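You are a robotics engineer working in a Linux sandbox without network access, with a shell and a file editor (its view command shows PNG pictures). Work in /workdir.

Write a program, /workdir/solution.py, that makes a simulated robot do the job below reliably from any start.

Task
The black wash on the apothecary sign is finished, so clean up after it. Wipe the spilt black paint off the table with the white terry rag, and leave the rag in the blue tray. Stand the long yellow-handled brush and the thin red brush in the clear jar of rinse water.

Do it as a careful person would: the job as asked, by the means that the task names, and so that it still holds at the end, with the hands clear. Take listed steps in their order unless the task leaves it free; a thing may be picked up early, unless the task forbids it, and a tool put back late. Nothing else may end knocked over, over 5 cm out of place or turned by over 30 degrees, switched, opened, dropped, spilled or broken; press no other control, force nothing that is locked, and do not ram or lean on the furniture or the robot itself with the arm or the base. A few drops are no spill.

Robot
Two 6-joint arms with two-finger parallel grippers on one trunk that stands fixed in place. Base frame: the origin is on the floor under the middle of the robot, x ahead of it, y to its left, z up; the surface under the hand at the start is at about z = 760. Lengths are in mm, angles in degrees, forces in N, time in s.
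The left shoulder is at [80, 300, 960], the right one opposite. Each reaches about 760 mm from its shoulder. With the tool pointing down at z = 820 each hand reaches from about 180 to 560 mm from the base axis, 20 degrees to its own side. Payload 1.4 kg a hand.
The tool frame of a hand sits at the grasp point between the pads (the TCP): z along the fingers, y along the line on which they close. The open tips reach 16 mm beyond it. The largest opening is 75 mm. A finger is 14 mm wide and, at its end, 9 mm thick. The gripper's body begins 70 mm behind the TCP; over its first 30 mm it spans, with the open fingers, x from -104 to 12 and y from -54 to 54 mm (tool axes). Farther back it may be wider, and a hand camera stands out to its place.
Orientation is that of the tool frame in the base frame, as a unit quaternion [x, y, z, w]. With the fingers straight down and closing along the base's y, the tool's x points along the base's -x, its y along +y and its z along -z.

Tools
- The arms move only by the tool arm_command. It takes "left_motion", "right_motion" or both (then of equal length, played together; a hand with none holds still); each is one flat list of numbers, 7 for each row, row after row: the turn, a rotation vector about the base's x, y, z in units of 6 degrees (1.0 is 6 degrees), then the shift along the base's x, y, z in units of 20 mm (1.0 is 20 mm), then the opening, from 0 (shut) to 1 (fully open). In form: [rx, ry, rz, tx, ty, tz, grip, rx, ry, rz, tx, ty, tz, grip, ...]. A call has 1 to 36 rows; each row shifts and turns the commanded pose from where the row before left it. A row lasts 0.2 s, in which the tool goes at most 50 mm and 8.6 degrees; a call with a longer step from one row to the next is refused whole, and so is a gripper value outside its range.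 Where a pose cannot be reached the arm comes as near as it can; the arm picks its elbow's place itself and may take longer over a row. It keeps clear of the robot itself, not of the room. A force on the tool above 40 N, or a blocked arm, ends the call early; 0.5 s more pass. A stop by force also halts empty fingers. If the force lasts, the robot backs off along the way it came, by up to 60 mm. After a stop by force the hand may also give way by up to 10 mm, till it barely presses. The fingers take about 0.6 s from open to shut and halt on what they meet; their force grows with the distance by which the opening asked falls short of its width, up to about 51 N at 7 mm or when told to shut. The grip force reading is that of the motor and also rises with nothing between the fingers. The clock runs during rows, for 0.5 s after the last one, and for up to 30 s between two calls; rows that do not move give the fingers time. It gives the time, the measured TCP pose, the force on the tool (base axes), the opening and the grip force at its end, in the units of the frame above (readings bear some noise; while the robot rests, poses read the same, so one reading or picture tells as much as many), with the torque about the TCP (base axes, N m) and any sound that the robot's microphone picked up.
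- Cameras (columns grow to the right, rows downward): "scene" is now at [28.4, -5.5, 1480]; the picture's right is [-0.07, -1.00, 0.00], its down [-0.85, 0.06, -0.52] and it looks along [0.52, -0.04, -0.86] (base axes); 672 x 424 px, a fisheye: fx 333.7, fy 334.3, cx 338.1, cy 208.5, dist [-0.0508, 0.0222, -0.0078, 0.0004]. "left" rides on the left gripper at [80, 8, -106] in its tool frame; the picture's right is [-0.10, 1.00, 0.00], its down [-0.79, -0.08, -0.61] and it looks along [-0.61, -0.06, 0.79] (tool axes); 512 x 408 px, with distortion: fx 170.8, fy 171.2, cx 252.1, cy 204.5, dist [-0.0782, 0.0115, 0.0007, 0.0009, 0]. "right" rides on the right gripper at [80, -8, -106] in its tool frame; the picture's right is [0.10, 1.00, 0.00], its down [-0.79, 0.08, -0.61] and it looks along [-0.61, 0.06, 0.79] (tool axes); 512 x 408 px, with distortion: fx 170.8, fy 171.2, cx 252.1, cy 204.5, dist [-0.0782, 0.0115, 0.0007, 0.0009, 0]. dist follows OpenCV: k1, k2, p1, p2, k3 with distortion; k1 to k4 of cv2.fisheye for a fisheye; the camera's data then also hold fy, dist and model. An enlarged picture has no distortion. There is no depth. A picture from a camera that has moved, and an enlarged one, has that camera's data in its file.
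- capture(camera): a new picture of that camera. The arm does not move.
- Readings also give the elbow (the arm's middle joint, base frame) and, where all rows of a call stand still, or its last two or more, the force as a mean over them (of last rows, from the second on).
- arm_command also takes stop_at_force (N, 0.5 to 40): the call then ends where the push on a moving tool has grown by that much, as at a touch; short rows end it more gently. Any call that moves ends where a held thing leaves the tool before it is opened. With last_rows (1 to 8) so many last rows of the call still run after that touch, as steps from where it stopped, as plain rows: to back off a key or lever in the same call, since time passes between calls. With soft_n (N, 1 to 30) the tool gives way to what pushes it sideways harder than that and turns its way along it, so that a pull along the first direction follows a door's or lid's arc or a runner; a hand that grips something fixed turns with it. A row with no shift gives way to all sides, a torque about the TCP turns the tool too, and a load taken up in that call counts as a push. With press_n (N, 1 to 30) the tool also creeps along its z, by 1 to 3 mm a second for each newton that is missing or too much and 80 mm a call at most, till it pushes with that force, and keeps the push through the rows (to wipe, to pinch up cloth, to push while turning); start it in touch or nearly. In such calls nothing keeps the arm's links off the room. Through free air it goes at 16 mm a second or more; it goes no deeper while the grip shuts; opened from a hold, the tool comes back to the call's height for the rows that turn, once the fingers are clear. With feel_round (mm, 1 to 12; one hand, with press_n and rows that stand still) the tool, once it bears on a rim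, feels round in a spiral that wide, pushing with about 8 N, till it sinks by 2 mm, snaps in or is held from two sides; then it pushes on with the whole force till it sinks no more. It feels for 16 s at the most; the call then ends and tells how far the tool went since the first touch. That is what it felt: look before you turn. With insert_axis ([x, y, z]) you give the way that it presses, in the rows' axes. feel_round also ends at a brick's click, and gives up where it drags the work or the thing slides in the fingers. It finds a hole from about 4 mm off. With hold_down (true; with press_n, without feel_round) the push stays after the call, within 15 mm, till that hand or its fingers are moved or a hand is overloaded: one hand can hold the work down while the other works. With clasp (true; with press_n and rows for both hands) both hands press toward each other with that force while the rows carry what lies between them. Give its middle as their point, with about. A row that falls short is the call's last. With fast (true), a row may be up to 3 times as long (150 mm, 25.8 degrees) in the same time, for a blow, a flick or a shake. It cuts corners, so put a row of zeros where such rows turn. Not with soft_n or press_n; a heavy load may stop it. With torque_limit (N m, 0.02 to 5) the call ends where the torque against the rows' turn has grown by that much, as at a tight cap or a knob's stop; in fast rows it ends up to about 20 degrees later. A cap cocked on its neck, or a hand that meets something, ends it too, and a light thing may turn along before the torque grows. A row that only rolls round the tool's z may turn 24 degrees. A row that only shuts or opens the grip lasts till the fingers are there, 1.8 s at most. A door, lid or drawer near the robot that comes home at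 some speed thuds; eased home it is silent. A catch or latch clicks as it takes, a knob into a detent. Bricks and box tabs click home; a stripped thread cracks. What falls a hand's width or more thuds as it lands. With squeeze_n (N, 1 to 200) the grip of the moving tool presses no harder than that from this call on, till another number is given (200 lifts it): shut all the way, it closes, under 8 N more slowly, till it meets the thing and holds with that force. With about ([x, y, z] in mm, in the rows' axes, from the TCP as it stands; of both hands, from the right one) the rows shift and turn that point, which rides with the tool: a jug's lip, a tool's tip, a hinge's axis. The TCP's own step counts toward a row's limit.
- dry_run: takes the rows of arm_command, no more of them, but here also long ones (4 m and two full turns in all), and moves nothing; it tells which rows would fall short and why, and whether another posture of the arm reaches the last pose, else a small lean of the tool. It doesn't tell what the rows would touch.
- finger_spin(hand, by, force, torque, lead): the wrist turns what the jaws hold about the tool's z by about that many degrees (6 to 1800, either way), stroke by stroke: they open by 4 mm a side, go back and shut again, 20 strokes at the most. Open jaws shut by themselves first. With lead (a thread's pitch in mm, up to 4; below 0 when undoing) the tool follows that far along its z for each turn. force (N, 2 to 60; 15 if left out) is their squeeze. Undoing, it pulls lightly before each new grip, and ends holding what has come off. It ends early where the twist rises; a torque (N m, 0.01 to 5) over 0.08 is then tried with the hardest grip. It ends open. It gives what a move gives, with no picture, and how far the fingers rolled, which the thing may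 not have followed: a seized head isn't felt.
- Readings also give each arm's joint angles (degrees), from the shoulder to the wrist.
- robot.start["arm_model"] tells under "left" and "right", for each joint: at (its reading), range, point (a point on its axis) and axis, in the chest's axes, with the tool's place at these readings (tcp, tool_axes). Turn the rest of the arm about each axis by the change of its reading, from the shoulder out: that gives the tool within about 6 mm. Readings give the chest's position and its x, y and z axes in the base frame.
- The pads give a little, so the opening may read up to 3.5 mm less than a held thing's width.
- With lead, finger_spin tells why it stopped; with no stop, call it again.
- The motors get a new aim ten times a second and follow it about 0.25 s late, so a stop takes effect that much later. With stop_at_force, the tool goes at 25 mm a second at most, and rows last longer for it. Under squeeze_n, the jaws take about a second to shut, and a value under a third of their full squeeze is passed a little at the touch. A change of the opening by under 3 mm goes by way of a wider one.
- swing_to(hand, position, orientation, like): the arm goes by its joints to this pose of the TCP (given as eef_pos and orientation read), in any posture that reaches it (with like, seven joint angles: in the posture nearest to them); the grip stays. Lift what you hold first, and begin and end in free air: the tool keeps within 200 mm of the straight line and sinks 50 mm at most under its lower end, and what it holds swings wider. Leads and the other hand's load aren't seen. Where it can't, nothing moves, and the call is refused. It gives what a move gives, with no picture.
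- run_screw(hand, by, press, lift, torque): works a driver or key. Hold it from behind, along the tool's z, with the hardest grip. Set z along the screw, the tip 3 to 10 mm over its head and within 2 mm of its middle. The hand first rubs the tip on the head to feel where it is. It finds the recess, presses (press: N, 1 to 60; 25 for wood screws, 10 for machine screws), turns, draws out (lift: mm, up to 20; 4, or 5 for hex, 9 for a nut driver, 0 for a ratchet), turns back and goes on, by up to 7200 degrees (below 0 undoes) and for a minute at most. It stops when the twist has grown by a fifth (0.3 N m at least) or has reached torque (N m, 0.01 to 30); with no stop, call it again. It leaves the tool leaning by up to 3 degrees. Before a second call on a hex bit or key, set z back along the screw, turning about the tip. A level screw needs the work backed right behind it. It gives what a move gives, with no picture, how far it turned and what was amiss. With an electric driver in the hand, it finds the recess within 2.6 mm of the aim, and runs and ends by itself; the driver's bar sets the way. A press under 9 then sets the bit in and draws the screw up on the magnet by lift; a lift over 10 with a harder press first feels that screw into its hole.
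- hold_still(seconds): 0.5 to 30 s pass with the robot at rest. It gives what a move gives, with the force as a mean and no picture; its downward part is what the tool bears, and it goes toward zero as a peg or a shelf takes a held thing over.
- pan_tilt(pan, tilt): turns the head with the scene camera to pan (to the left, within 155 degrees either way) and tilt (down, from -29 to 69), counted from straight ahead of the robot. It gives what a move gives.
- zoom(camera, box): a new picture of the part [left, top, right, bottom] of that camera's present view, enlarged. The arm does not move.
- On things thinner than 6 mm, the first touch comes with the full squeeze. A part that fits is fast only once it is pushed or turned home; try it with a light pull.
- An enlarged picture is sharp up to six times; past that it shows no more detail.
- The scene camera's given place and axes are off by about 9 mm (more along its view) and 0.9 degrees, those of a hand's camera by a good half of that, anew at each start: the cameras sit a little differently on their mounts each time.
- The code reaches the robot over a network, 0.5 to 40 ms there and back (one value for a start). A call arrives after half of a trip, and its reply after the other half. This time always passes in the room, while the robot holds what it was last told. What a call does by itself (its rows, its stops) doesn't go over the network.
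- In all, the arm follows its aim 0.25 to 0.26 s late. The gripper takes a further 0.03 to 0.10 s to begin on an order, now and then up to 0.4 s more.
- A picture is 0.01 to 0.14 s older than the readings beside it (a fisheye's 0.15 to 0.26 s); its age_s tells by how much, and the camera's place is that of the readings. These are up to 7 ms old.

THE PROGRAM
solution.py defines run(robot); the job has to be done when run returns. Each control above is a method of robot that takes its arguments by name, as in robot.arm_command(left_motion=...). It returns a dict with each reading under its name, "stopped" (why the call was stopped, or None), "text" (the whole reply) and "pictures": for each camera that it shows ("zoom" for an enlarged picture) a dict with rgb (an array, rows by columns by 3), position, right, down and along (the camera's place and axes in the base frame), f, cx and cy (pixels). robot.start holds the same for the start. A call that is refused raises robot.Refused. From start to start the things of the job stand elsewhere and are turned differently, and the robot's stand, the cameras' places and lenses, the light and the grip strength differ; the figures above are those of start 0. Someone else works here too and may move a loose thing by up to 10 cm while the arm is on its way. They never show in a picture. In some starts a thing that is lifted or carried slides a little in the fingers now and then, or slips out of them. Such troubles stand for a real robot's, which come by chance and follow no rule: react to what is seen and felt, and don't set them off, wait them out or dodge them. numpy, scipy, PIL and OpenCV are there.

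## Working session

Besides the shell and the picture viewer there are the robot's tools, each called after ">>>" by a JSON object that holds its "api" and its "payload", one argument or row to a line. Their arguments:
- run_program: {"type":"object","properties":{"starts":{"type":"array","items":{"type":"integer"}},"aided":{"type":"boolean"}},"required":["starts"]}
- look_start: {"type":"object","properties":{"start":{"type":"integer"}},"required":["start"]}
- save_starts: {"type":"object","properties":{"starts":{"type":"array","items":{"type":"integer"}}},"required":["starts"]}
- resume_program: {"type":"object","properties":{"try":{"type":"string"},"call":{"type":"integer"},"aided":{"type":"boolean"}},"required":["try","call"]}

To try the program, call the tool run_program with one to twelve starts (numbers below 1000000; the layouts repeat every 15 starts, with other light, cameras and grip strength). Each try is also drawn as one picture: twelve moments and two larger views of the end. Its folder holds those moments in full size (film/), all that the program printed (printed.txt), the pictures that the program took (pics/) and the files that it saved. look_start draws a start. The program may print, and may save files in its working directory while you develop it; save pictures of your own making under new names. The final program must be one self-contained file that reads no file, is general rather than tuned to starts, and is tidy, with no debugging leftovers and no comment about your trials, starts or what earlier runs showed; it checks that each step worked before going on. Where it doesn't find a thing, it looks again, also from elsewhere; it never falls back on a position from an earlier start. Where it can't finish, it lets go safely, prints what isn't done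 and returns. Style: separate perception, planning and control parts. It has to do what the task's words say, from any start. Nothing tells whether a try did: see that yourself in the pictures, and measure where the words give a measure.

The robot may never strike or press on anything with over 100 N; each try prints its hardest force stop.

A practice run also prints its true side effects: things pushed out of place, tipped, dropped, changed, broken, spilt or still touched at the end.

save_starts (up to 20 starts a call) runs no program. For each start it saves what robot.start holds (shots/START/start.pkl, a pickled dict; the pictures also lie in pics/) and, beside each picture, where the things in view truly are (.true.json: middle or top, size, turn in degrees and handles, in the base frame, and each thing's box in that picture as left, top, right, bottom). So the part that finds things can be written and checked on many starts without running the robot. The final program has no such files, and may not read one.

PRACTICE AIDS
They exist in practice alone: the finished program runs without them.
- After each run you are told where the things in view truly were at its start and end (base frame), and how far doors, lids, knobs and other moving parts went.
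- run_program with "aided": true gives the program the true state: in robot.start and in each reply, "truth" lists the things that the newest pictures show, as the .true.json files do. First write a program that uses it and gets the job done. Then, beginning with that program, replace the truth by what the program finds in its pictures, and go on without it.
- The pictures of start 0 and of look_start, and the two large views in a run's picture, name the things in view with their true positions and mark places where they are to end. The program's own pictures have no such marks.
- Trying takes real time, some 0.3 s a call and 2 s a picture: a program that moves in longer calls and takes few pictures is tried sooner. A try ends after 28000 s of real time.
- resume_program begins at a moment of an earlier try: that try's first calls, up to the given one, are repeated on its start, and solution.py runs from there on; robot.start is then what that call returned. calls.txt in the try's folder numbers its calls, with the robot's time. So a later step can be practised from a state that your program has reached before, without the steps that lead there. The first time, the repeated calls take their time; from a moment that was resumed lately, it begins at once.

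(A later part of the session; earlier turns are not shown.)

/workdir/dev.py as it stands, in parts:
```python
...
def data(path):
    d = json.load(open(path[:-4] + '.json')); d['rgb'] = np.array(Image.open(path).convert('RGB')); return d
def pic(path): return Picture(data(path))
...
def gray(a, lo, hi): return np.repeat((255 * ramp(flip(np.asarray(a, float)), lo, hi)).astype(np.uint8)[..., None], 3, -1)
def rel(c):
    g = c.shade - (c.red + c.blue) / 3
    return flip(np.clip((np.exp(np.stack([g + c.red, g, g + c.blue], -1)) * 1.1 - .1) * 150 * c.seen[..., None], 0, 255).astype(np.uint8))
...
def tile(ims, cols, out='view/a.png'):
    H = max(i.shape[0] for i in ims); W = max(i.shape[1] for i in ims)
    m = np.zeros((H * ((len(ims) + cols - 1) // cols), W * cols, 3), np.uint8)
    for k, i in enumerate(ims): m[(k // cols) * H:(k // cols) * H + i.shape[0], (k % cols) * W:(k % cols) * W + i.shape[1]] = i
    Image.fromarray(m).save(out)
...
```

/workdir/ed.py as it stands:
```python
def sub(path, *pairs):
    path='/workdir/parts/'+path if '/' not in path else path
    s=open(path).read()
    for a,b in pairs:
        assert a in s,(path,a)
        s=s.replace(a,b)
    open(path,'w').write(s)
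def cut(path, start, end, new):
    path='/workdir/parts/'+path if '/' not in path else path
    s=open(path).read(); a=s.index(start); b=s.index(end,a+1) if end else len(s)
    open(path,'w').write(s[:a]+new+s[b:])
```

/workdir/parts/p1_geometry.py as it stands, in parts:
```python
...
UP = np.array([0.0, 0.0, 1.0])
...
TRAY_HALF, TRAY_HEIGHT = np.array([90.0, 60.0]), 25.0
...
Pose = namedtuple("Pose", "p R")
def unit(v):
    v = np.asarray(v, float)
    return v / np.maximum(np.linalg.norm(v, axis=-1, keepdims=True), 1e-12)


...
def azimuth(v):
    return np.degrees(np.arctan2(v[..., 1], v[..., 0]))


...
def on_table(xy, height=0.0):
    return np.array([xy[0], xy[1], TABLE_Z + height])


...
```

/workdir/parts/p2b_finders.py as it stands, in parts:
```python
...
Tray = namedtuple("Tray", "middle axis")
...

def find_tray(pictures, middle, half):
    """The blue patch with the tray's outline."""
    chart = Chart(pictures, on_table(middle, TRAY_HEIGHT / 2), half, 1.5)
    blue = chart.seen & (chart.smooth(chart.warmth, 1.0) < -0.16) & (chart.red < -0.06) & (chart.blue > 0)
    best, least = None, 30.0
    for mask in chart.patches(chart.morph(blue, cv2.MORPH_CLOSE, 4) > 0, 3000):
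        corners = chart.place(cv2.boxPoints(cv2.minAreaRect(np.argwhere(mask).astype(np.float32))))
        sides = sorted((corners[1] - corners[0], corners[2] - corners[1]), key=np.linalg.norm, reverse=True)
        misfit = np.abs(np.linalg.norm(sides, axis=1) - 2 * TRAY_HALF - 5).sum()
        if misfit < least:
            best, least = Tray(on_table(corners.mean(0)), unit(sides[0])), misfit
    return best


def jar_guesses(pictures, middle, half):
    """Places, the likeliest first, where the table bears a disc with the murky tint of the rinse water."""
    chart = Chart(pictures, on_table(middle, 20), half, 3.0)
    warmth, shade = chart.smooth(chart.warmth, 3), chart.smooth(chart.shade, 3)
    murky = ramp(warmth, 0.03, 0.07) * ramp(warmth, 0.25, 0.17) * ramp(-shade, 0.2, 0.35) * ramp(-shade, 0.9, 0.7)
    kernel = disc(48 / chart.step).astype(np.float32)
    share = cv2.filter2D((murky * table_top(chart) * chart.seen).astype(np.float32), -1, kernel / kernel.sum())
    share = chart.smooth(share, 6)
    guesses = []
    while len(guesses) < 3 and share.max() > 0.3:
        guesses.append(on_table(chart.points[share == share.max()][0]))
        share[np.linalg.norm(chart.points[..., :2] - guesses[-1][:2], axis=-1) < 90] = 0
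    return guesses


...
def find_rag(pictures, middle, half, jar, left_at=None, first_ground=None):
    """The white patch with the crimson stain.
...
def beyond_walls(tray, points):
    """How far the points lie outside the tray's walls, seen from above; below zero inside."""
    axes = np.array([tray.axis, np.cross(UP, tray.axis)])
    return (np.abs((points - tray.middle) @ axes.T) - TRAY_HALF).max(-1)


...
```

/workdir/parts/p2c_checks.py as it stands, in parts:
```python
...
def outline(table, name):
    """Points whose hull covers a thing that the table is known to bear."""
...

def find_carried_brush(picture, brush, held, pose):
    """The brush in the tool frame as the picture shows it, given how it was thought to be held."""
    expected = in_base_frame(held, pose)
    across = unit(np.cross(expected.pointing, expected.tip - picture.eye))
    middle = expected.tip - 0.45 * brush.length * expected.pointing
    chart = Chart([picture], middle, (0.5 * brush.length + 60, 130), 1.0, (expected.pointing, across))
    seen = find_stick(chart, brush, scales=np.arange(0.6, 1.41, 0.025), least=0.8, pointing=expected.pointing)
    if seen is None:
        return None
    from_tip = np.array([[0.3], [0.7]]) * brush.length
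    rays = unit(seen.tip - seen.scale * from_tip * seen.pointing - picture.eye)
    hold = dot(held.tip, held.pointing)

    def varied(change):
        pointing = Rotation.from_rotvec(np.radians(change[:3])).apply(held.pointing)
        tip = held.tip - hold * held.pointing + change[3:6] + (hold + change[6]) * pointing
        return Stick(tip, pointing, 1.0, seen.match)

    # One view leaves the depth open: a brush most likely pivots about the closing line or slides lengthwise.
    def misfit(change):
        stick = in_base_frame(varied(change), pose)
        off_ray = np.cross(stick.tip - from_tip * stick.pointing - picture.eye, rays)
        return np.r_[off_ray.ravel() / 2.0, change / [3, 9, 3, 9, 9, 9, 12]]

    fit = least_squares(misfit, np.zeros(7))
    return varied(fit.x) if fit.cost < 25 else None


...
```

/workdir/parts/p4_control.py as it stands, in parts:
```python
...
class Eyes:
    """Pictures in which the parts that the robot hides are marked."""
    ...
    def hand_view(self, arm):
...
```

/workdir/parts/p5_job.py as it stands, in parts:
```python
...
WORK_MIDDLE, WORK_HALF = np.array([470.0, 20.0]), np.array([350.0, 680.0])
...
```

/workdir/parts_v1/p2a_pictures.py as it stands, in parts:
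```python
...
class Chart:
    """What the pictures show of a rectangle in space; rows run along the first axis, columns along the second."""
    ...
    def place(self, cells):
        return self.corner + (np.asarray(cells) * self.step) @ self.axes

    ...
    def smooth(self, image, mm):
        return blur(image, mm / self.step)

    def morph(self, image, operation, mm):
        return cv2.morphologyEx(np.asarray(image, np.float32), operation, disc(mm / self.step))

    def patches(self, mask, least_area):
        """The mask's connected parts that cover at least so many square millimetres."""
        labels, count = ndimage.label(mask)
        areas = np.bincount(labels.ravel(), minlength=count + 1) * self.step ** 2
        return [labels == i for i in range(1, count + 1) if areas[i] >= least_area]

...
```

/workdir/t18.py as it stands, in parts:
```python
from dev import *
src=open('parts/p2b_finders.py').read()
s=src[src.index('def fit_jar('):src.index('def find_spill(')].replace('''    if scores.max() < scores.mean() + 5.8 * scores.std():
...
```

>>> {"api": "run_program", "payload": {
  "starts": [15,8,17,19,11],
  "aided": true
}}

```text
start 15: the program ran to its end; ended at 136 s after 86 calls; force stops 0; side effects: none; picture: runs/018_start15/film.png
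truly, at the start (base frame, mm): terry rag middle [607.0, 130.0, 769.0]; sorting tray top [278.0, -61.0, 762.0], turned -169.0 degrees; flat paint brush middle [538.0, -296.0, 767.0], turned 63.0 degrees; water jar middle [353.0, -240.0, 825.0], turned -42.0 degrees; detail brush middle [387.0, 251.0, 763.0], turned -78.0 degrees; tube cap middle [577.0, -325.0, 784.0], turned 92.0 degrees; pearl grey paint tube middle [660.0, -323.0, 773.0], turned 92.0 degrees; tube cap middle [498.0, 442.0, 784.0], turned 93.0 degrees; lamp black paint tube middle [581.0, 446.0, 773.0], turned 93.0 degrees; tube cap middle [503.0, 545.0, 784.0], turned 87.0 degrees; apothecary sign middle [686.0, -111.0, 766.0], turned -90.0 degrees; felt sheet middle [711.0, -117.0, 761.0]; antique gold paint tube middle [586.0, 540.0, 773.0], turned 87.0 degrees; dragonfly middle [800.0, -301.0, 762.0], turned -89.0 degrees; tube cap middle [493.0, 613.0, 784.0], turned 92.0 degrees; sorting tray middle [278.0, -61.0, 772.0], turned -166.0 degrees
truly, at the end (base frame, mm): terry rag middle [318.0, -19.0, 784.0]; sorting tray top [278.0, -60.0, 762.0], turned -169.0 degrees; flat paint brush middle [538.0, -296.0, 767.0], turned 63.0 degrees; water jar middle [353.0, -240.0, 825.0], turned -42.0 degrees; detail brush middle [387.0, 251.0, 763.0], turned -78.0 degrees; tube cap middle [493.0, 613.0, 784.0], turned 92.0 degrees; tube cap middle [503.0, 545.0, 784.0], turned 87.0 degrees; tube cap middle [498.0, 700.0, 784.0], turned 90.0 degrees; tube cap middle [498.0, 442.0, 784.0], turned 93.0 degrees
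All done.
clock 135.7 calls 86

start 8: the program ran to its end; ended at 141 s after 91 calls; force stops 0; side effects: none; picture: runs/018_start8/film.png
truly, at the start (base frame, mm): terry rag middle [657.0, 80.0, 769.0]; sorting tray top [334.0, -43.0, 762.0], turned -8.0 degrees; flat paint brush middle [588.0, -346.0, 767.0], turned 63.0 degrees; water jar middle [480.0, -260.0, 825.0], turned -90.0 degrees; detail brush middle [479.0, 218.0, 763.0], turned 138.0 degrees; tube cap middle [627.0, -375.0, 784.0], turned 92.0 degrees; lamp black paint tube middle [631.0, 396.0, 773.0], turned 93.0 degrees; tube cap middle [553.0, 495.0, 784.0], turned 87.0 degrees; sorting tray middle [334.0, -43.0, 772.0], turned -5.0 degrees; antique gold paint tube middle [636.0, 490.0, 773.0], turned 87.0 degrees; tube cap middle [543.0, 563.0, 784.0], turned 92.0 degrees; pearl grey paint tube middle [710.0, -373.0, 773.0], turned 92.0 degrees; copper paint tube middle [626.0, 567.0, 773.0], turned 92.0 degrees; apothecary sign middle [736.0, -161.0, 766.0], turned -90.0 degrees; tube cap middle [548.0, 650.0, 784.0], turned 90.0 degrees; felt sheet middle [761.0, -167.0, 761.0]
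truly, at the end (base frame, mm): terry rag middle [376.0, -32.0, 780.0]; sorting tray top [334.0, -43.0, 762.0], turned -8.0 degrees; flat paint brush middle [588.0, -346.0, 767.0], turned 63.0 degrees; water jar middle [480.0, -260.0, 825.0], turned -90.0 degrees; detail brush middle [479.0, 218.0, 763.0], turned 138.0 degrees
All done.
clock 140.6 calls 91

start 17: the program ran to its end; ended at 140 s after 94 calls; force stops 0; side effects: none; picture: runs/018_start17/film.png
truly, at the start (base frame, mm): terry rag middle [607.0, 130.0, 769.0]; sorting tray top [290.0, -84.0, 762.0], turned 86.0 degrees; flat paint brush middle [538.0, -296.0, 767.0], turned 63.0 degrees; water jar middle [430.0, -210.0, 825.0], turned -90.0 degrees; detail brush middle [333.0, 161.0, 763.0], turned -46.0 degrees; tube cap middle [498.0, 442.0, 784.0], turned 93.0 degrees; sorting tray middle [290.0, -84.0, 772.0], turned 89.0 degrees; lamp black paint tube middle [581.0, 446.0, 773.0], turned 93.0 degrees; tube cap middle [577.0, -325.0, 784.0], turned 92.0 degrees; tube cap middle [503.0, 545.0, 784.0], turned 87.0 degrees; antique gold paint tube middle [586.0, 540.0, 773.0], turned 87.0 degrees; tube cap middle [493.0, 613.0, 784.0], turned 92.0 degrees; pearl grey paint tube middle [660.0, -323.0, 773.0], turned 92.0 degrees; copper paint tube middle [576.0, 617.0, 773.0], turned 92.0 degrees; paint palette middle [743.0, 162.0, 766.0], turned -90.0 degrees; felt scrap middle [790.0, 287.0, 772.0]
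truly, at the end (base frame, mm): terry rag middle [293.0, -114.0, 781.0]; sorting tray top [290.0, -84.0, 762.0], turned 86.0 degrees; flat paint brush middle [538.0, -296.0, 767.0], turned 63.0 degrees; water jar middle [430.0, -210.0, 825.0], turned -90.0 degrees; detail brush middle [333.0, 161.0, 763.0], turned -46.0 degrees
All done.
clock 139.9 calls 94

start 19: the program ran to its end; ended at 145 s after 91 calls; force stops 0; side effects: none; picture: runs/018_start19/film.png
truly, at the start (base frame, mm): terry rag middle [607.0, 230.0, 769.0]; sorting tray top [293.0, -51.0, 762.0], turned -29.0 degrees; flat paint brush middle [538.0, -196.0, 767.0], turned 63.0 degrees; water jar middle [372.0, -231.0, 825.0], turned 63.0 degrees; detail brush middle [305.0, 203.0, 763.0], turned 88.0 degrees; tube cap middle [577.0, -225.0, 784.0], turned 92.0 degrees; pearl grey paint tube middle [660.0, -223.0, 773.0], turned 92.0 degrees; tube cap middle [498.0, 542.0, 784.0], turned 93.0 degrees; lamp black paint tube middle [581.0, 546.0, 773.0], turned 93.0 degrees; dragonfly middle [800.0, -201.0, 762.0], turned -89.0 degrees; sorting tray middle [293.0, -51.0, 772.0], turned -26.0 degrees; apothecary sign middle [686.0, -11.0, 766.0], turned -90.0 degrees; tube cap middle [503.0, 645.0, 784.0], turned 87.0 degrees; paint palette middle [743.0, 262.0, 766.0], turned -90.0 degrees; felt sheet middle [711.0, -17.0, 761.0]; antique gold paint tube middle [586.0, 640.0, 773.0], turned 87.0 degrees
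truly, at the end (base frame, mm): terry rag middle [282.0, -70.0, 788.0]; sorting tray top [293.0, -51.0, 762.0], turned -28.0 degrees; flat paint brush middle [538.0, -196.0, 767.0], turned 63.0 degrees; water jar middle [372.0, -231.0, 825.0], turned 63.0 degrees; detail brush middle [305.0, 203.0, 763.0], turned 88.0 degrees
All done.
clock 144.4 calls 91

start 11: the program ran to its end; ended at 146 s after 91 calls; force stops 0; side effects: none; picture: runs/018_start11/film.png
truly, at the start (base frame, mm): terry rag middle [657.0, 130.0, 769.0]; sorting tray top [332.0, -135.0, 762.0], turned 85.0 degrees; flat paint brush middle [588.0, -296.0, 767.0], turned 63.0 degrees; water jar middle [480.0, -210.0, 825.0], turned -90.0 degrees; detail brush middle [464.0, 224.0, 763.0], turned -97.0 degrees; sorting tray middle [332.0, -135.0, 772.0], turned 88.0 degrees; tube cap middle [627.0, -325.0, 784.0], turned 92.0 degrees; lamp black paint tube middle [631.0, 446.0, 773.0], turned 93.0 degrees; tube cap middle [553.0, 545.0, 784.0], turned 87.0 degrees; pearl grey paint tube middle [710.0, -323.0, 773.0], turned 92.0 degrees; antique gold paint tube middle [636.0, 540.0, 773.0], turned 87.0 degrees; tube cap middle [543.0, 613.0, 784.0], turned 92.0 degrees; apothecary sign middle [736.0, -111.0, 766.0], turned -90.0 degrees; copper paint tube middle [626.0, 617.0, 773.0], turned 92.0 degrees; felt sheet middle [761.0, -117.0, 761.0]; paint palette middle [793.0, 162.0, 766.0], turned -90.0 degrees
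truly, at the end (base frame, mm): terry rag middle [327.0, -114.0, 779.0]; flat paint brush middle [588.0, -296.0, 767.0], turned 63.0 degrees; water jar middle [480.0, -210.0, 825.0], turned -90.0 degrees; detail brush middle [464.0, 224.0, 763.0], turned -97.0 degrees
All done.
clock 145.7 calls 91
```

```bash
cd /workdir && grep STROKE runs/018_start15/log.txt | cut -c1-100; echo; grep STROKE runs/018_start11/log.txt | cut -c1-100; grep -h find_resid runs/018*/log.txt; python - <<'EOF'
from dev import *
ims=[]
for d in sorted(glob.glob('runs/018_*')):
    fs=sorted(glob.glob(d+'/pics/*_left.png')+glob.glob(d+'/pics/*_right.png'))[2:]
    ims+=[np.array(Image.open(f).convert('RGB').resize((400,319))) for f in (fs[0],fs[1],fs[-1])]
n=len(ims)//3
tile([ims[3*i+k] for k in range(3) for i in range(n)],n)
EOF
```

```text
STROKE [14.6 39.5] got [18.5 11.8 24.2] F [3.5, -7.7, 7.8]
STROKE [ 37.3 -23. ] got [ 36.4 -12.4  22.5] F [-10.6, 8.8, 6.1]
STROKE [-1.3 45.1] got [24.5 17.2 25.9] F [7.8, -6.4, 5.8]
STROKE [ 29.7 -35.1] got [ 35.1 -21.4  23.4] F [-7.8, 8.8, 5.7]
STROKE [-14.2  44.3] got [15.4 16.6 25.8] F [4.2, -5.4, 5.7]
STROKE [ 19.8 -42.3] got [ 25.5 -27.6  23. ] F [-7.8, 8.3, 7.4]
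STROKE [-25.   39.2] got [ 2.5 12.1 25.7] F [5.5, -5.6, 6.6]
STROKE [  8.  -45.3] got [ 13.1 -31.6  23. ] F [-6.1, 7.4, 6.6]
STROKE [-33.9  29.8] got [-5.2  1.2 25.7] F [4.6, -6.0, 5.9]
STROKE [ -6.2 -43.4] got [  0.5 -29.6  22.7] F [-7.9, 9.9, 6.7]
STROKE [-39.7  14. ] got [ -9.6 -12.5  25.9] F [5.2, -5.8, 6.4]
STROKE [-48.5  28.9] got [-17.3  -0.5  25.8] F [4.3, -5.3, 6.5]
STROKE [15.9 52.6] got [15.2 35.3 23.1] F [-6.7, 1.1, 7.9]
STROKE [-51.7  14.5] got [-15.   12.1  24.3] F [6.0, -0.3, 7.5]
STROKE [27.2 45. ] got [21.3 33.  22.8] F [-8.7, 1.8, 8.0]
STROKE [-51.6   1.6] got [-19.    0.7  24.1] F [2.7, 2.6, 7.6]
STROKE [35.9 36.2] got [28.9 24.2 23.2] F [-9.1, 3.4, 7.6]
STROKE [-49.4 -10.2] got [-18.1 -12.8  24.4] F [5.8, -0.4, 8.1]
STROKE [42.6 26.4] got [35.9 13.9 23.3] F [-7.9, 2.4, 6.5]
STROKE [-45.3 -21.2] got [-15.4 -22.6  24.9] F [5.8, -1.5, 6.7]
STROKE [47.5 15.8] got [41.6  3.  23.5] F [-10.2, 2.8, 6.6]
STROKE [-39.4 -31.4] got [ -7.8 -32.5  24.8] F [6.7, -1.1, 6.4]
STROKE [50.7  4.4] got [43.8 -8.7 23.8] F [-9.0, 3.9, 6.3]
STROKE [-31.8 -40.7] got [ -2.7 -41.   25.3] F [9.5, -3.1, 6.1]
STROKE [52.  -7.9] got [ 44.7 -20.3  24.5] F [-8.0, 1.6, 5.5]
STROKE [-22. -49.] got [  6.3 -47.9  25.3] F [7.3, -2.1, 7.0]
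STROKE [ 50.6 -21.4] got [ 42.9 -37.2  28.6] F [-11.0, 4.3, 7.0]
STROKE [ -8.8 -55.7] got [ 17.5 -52.5  25. ] F [7.9, -2.0, 5.6]
STROKE [0. 0.] got [ 18.2 -29.2  26. ] F [3.0, -5.0, 6.6]

STROKE [14.9 38.7] got [23.3  8.3 26.2] F [2.5, -6.0, 5.6]
STROKE [ 36.2 -24. ] got [ 42.8 -17.7  26.5] F [-8.3, 7.7, 6.8]
STROKE [-0.6 44.8] got [27.  18.5 26.2] F [6.3, -5.7, 3.8]
STROKE [ 28.6 -35.7] got [ 41.3 -28.1  26.4] F [-10.8, 10.8, 6.0]
STROKE [-13.2  44.4] got [14.3 18.3 26. ] F [3.8, -5.0, 3.8]
STROKE [ 18.8 -42.6] got [ 32.2 -36.9  26.8] F [-7.9, 7.8, 6.2]
STROKE [-23.9  39.7] got [ 3.5 12.1 26.4] F [6.1, -6.4, 3.4]
STROKE [  7.2 -45.2] got [ 20.2 -38.1  26.7] F [-8.5, 9.8, 6.5]
STROKE [-32.7  30.6] got [-4.6  2.8 26.2] F [5.1, -5.7, 3.1]
STROKE [ -6.7 -42.9] got [  7.2 -35.8  26.1] F [-6.6, 8.3, 6.9]
STROKE [-38.7  15.1] got [-10.5 -10.4  26.5] F [5.0, -5.4, 3.5]
STROKE [-47.3  30. ] got [-18.9   3.4  26.2] F [5.4, -5.6, 3.2]
STROKE [16.7 51.9] got [21.9 31.5 25.6] F [-9.5, 0.9, 6.8]
STROKE [-50.8  15.7] got [-14.6   8.7  25.8] F [3.3, 0.5, 5.0]
STROKE [27.7 44. ] got [30.8 26.4 25.7] F [-10.9, 3.4, 6.2]
STROKE [-50.9   2.9] got [-14.2  -3.5  26. ] F [6.2, -0.8, 4.7]
STROKE [36.1 35. ] got [40.5 17.2 25.8] F [-8.7, 2.7, 7.3]
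STROKE [-48.9  -8.9] got [-11.2 -15.7  26.3] F [5.8, -0.8, 5.3]
STROKE [42.5 25.1] got [47.6  5.8 26. ] F [-9.3, 2.8, 6.6]
STROKE [-45.1 -19.9] got [ -7.  -26.1  26.1] F [5.4, 0.1, 5.3]
STROKE [47.2 14.5] got [52.3 -3.9 26.4] F [-9.6, 3.8, 5.1]
STROKE [-39.5 -30.2] got [ -4.  -37.1  26.7] F [7.5, -2.3, 4.3]
STROKE [50.2  3.1] got [ 54.9 -15.1  26.5] F [-9.8, 4.0, 6.0]
STROKE [-32.2 -39.6] got [  5.9 -44.6  26.5] F [6.9, -1.5, 5.0]
STROKE [51.2 -9.2] got [ 54.9 -26.4  26.6] F [-13.3, 5.6, 5.5]
STROKE [-22.6 -48.1] got [ 13.5 -52.4  26.8] F [6.3, -1.4, 3.6]
STROKE [ 49.6 -22.6] got [ 53.3 -40.5  27.3] F [3.2, -5.0, 5.0]
STROKE [ -9.7 -55.1] got [ 25.4 -58.7  27. ] F [4.6, -0.9, 4.8]
STROKE [0. 0.] got [ 22.5 -31.   26.8] F [4.1, -6.1, 4.5]
    find_residue -> None
    find_residue -> None
    find_residue -> None
    find_residue -> None
    find_residue -> None
```

View /workdir/view/a.png

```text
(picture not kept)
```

```bash
cd /workdir && python - <<'EOF'
from ed import *
cut('parts/p2b_finders.py','def find_tray(','def jar_guesses(','''def tray_blue(chart):
    return chart.seen & (chart.smooth(chart.warmth, 1.0) < -0.16) & (chart.red < -0.06) & (chart.blue > 0)


def best_tray(chart, masks):
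    """The tray that one of the masks outlines best; None if none is of its size."""
    best, least = None, 30.0
    for mask in filter(np.any, masks):
        corners = chart.place(cv2.boxPoints(cv2.minAreaRect(np.argwhere(mask).astype(np.float32))))
        sides = sorted((corners[1] - corners[0], corners[2] - corners[1]), key=np.linalg.norm, reverse=True)
        misfit = np.abs(np.linalg.norm(sides, axis=1) - 2 * TRAY_HALF - 5).sum()
        if misfit < least:
            best, least = Tray(on_table(corners.mean(0)), unit(sides[0])), misfit
    return best


def find_tray(pictures, middle, half):
    """The blue patch with the tray's outline."""
    chart = Chart(pictures, on_table(middle, TRAY_HEIGHT / 2), half, 1.5)
    return best_tray(chart, chart.patches(chart.morph(tray_blue(chart), cv2.MORPH_CLOSE, 4) > 0, 3000))


''')
sub('parts/p2c_checks.py',('def find_carried_brush(','''def find_tray_below(picture, expected):
    """The tray in a hand camera's picture, where the fingers and the rag may cut it in two."""
    chart = Chart([picture], expected.middle + TRAY_HEIGHT * UP, 170, 1.5)
    blue = tray_blue(chart) & (beyond_walls(expected, chart.points) < 55)
    return best_tray(chart, [np.any(chart.patches(chart.morph(blue, cv2.MORPH_OPEN, 2) > 0, 600), axis=0)])


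def find_carried_brush('''))
EOF
cat > t29.py <<'EOF'
from dev import *
import re, ast, types
ims=[]
for d in sorted(sum((glob.glob(a) for a in sys.argv[1:]),[])):
    fs=sorted(glob.glob(d+'/pics/*_left.png')+glob.glob(d+'/pics/*_right.png'))[2:]
    looks=[]; rag0=None
    for l in open(d+'/log.txt'):
        m=re.match(r'\s+truth (terry rag|sorting tray) (.*)',l)
        if m:
            t=ast.literal_eval(m.group(2))
            if m.group(1)=='terry rag': rag=np.array(t['centre']); rag0=rag if rag0 is None else rag0
            else: tray=np.array(t['centre'])
        m=re.search(r'find_tray -> \[\[([^\]]*)\]',l)
        if m: seen=np.array(m.group(1).split(),float)
        if l.startswith('HANDLOOK'):
            n=[float(x) for x in re.findall(r'-?\d+\.\d+(?:e-?\d+)?',l)]; looks.append((l.split()[1],n))
    zs=sorted(glob.glob(d+'/pics/*_zoom.png')); Z=[pic(z) for z in zs[3:5]]
    T=find_tray(Z,WORK_MIDDLE,WORK_HALF); RG=find_rag(Z,WORK_MIDDLE,WORK_HALF,None)
    def view(k):
        hand,n=looks[k]
        arm=types.SimpleNamespace(hand=hand,pose=Pose(np.array(n[:3]),Rotation.from_quat(n[3:7]).as_matrix()),width=n[7])
        rb=types.SimpleNamespace(capture=lambda camera:{'pictures':{camera:data(fs[k])}})
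        return Eyes(rb,[]).hand_view(arm)
    P=view(-1); H=find_tray_below(P,T); P0=view(0); R0=find_rag([P0],RG.middle[:2],130,None)
    c=Chart([P],T.middle+25*UP,170,1.0); im=rel(c); im2=gray(tray_blue(c),0,1); ims+=[np.hstack([im,im2])]
    print(d,'scene err',(T.middle-tray)[:2],'hand err',H and (H.middle-tray)[:2],'yaw',H and azimuth(H.axis)-azimuth(T.axis),'final',(rag-tray)[:2],'corrected',H and (rag-tray+H.middle-T.middle)[:2],'| rag scene',(RG.middle-rag0)[:2],'hand',R0 and (R0.middle-rag0)[:2])
tile(ims,2)
EOF
python t29.py 'runs/018*'
```

```text
runs/018_start11 scene err [-2.2  2.7] hand err [0.5 0.9] yaw -3.001530848675202 final [-5. 21.] corrected [-2.3 19.2] | rag scene [-9.9  5.2] hand [22.3 -5. ]
runs/018_start15 scene err [16.4 11.9] hand err [ -8.6 -25.6] yaw -0.5787159473628876 final [40. 41.] corrected [15.   3.5] | rag scene [ 9.9 18.1] hand [ 15.9 -12.2]
runs/018_start17 scene err [2.5 6.3] hand err [-9.5 33.7] yaw -3.2042169364289492 final [  3. -30.] corrected [-9.  -2.6] | rag scene [ 4.8 10.4] hand [-8.9  8.5]
runs/018_start19 scene err [-6.5 -9.6] hand err [-1.  20.6] yaw -0.8550904473397445 final [-11. -19.] corrected [-5.5 11.3] | rag scene [-3.3 -8.7] hand [-9.7  4. ]
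runs/018_start8 scene err [17.8 -0.1] hand err [1.6 9.4] yaw 6.528901542957044e-06 final [42. 11.] corrected [25.8 20.5] | rag scene [22.6  7.2] hand [39.3  7.4]
```

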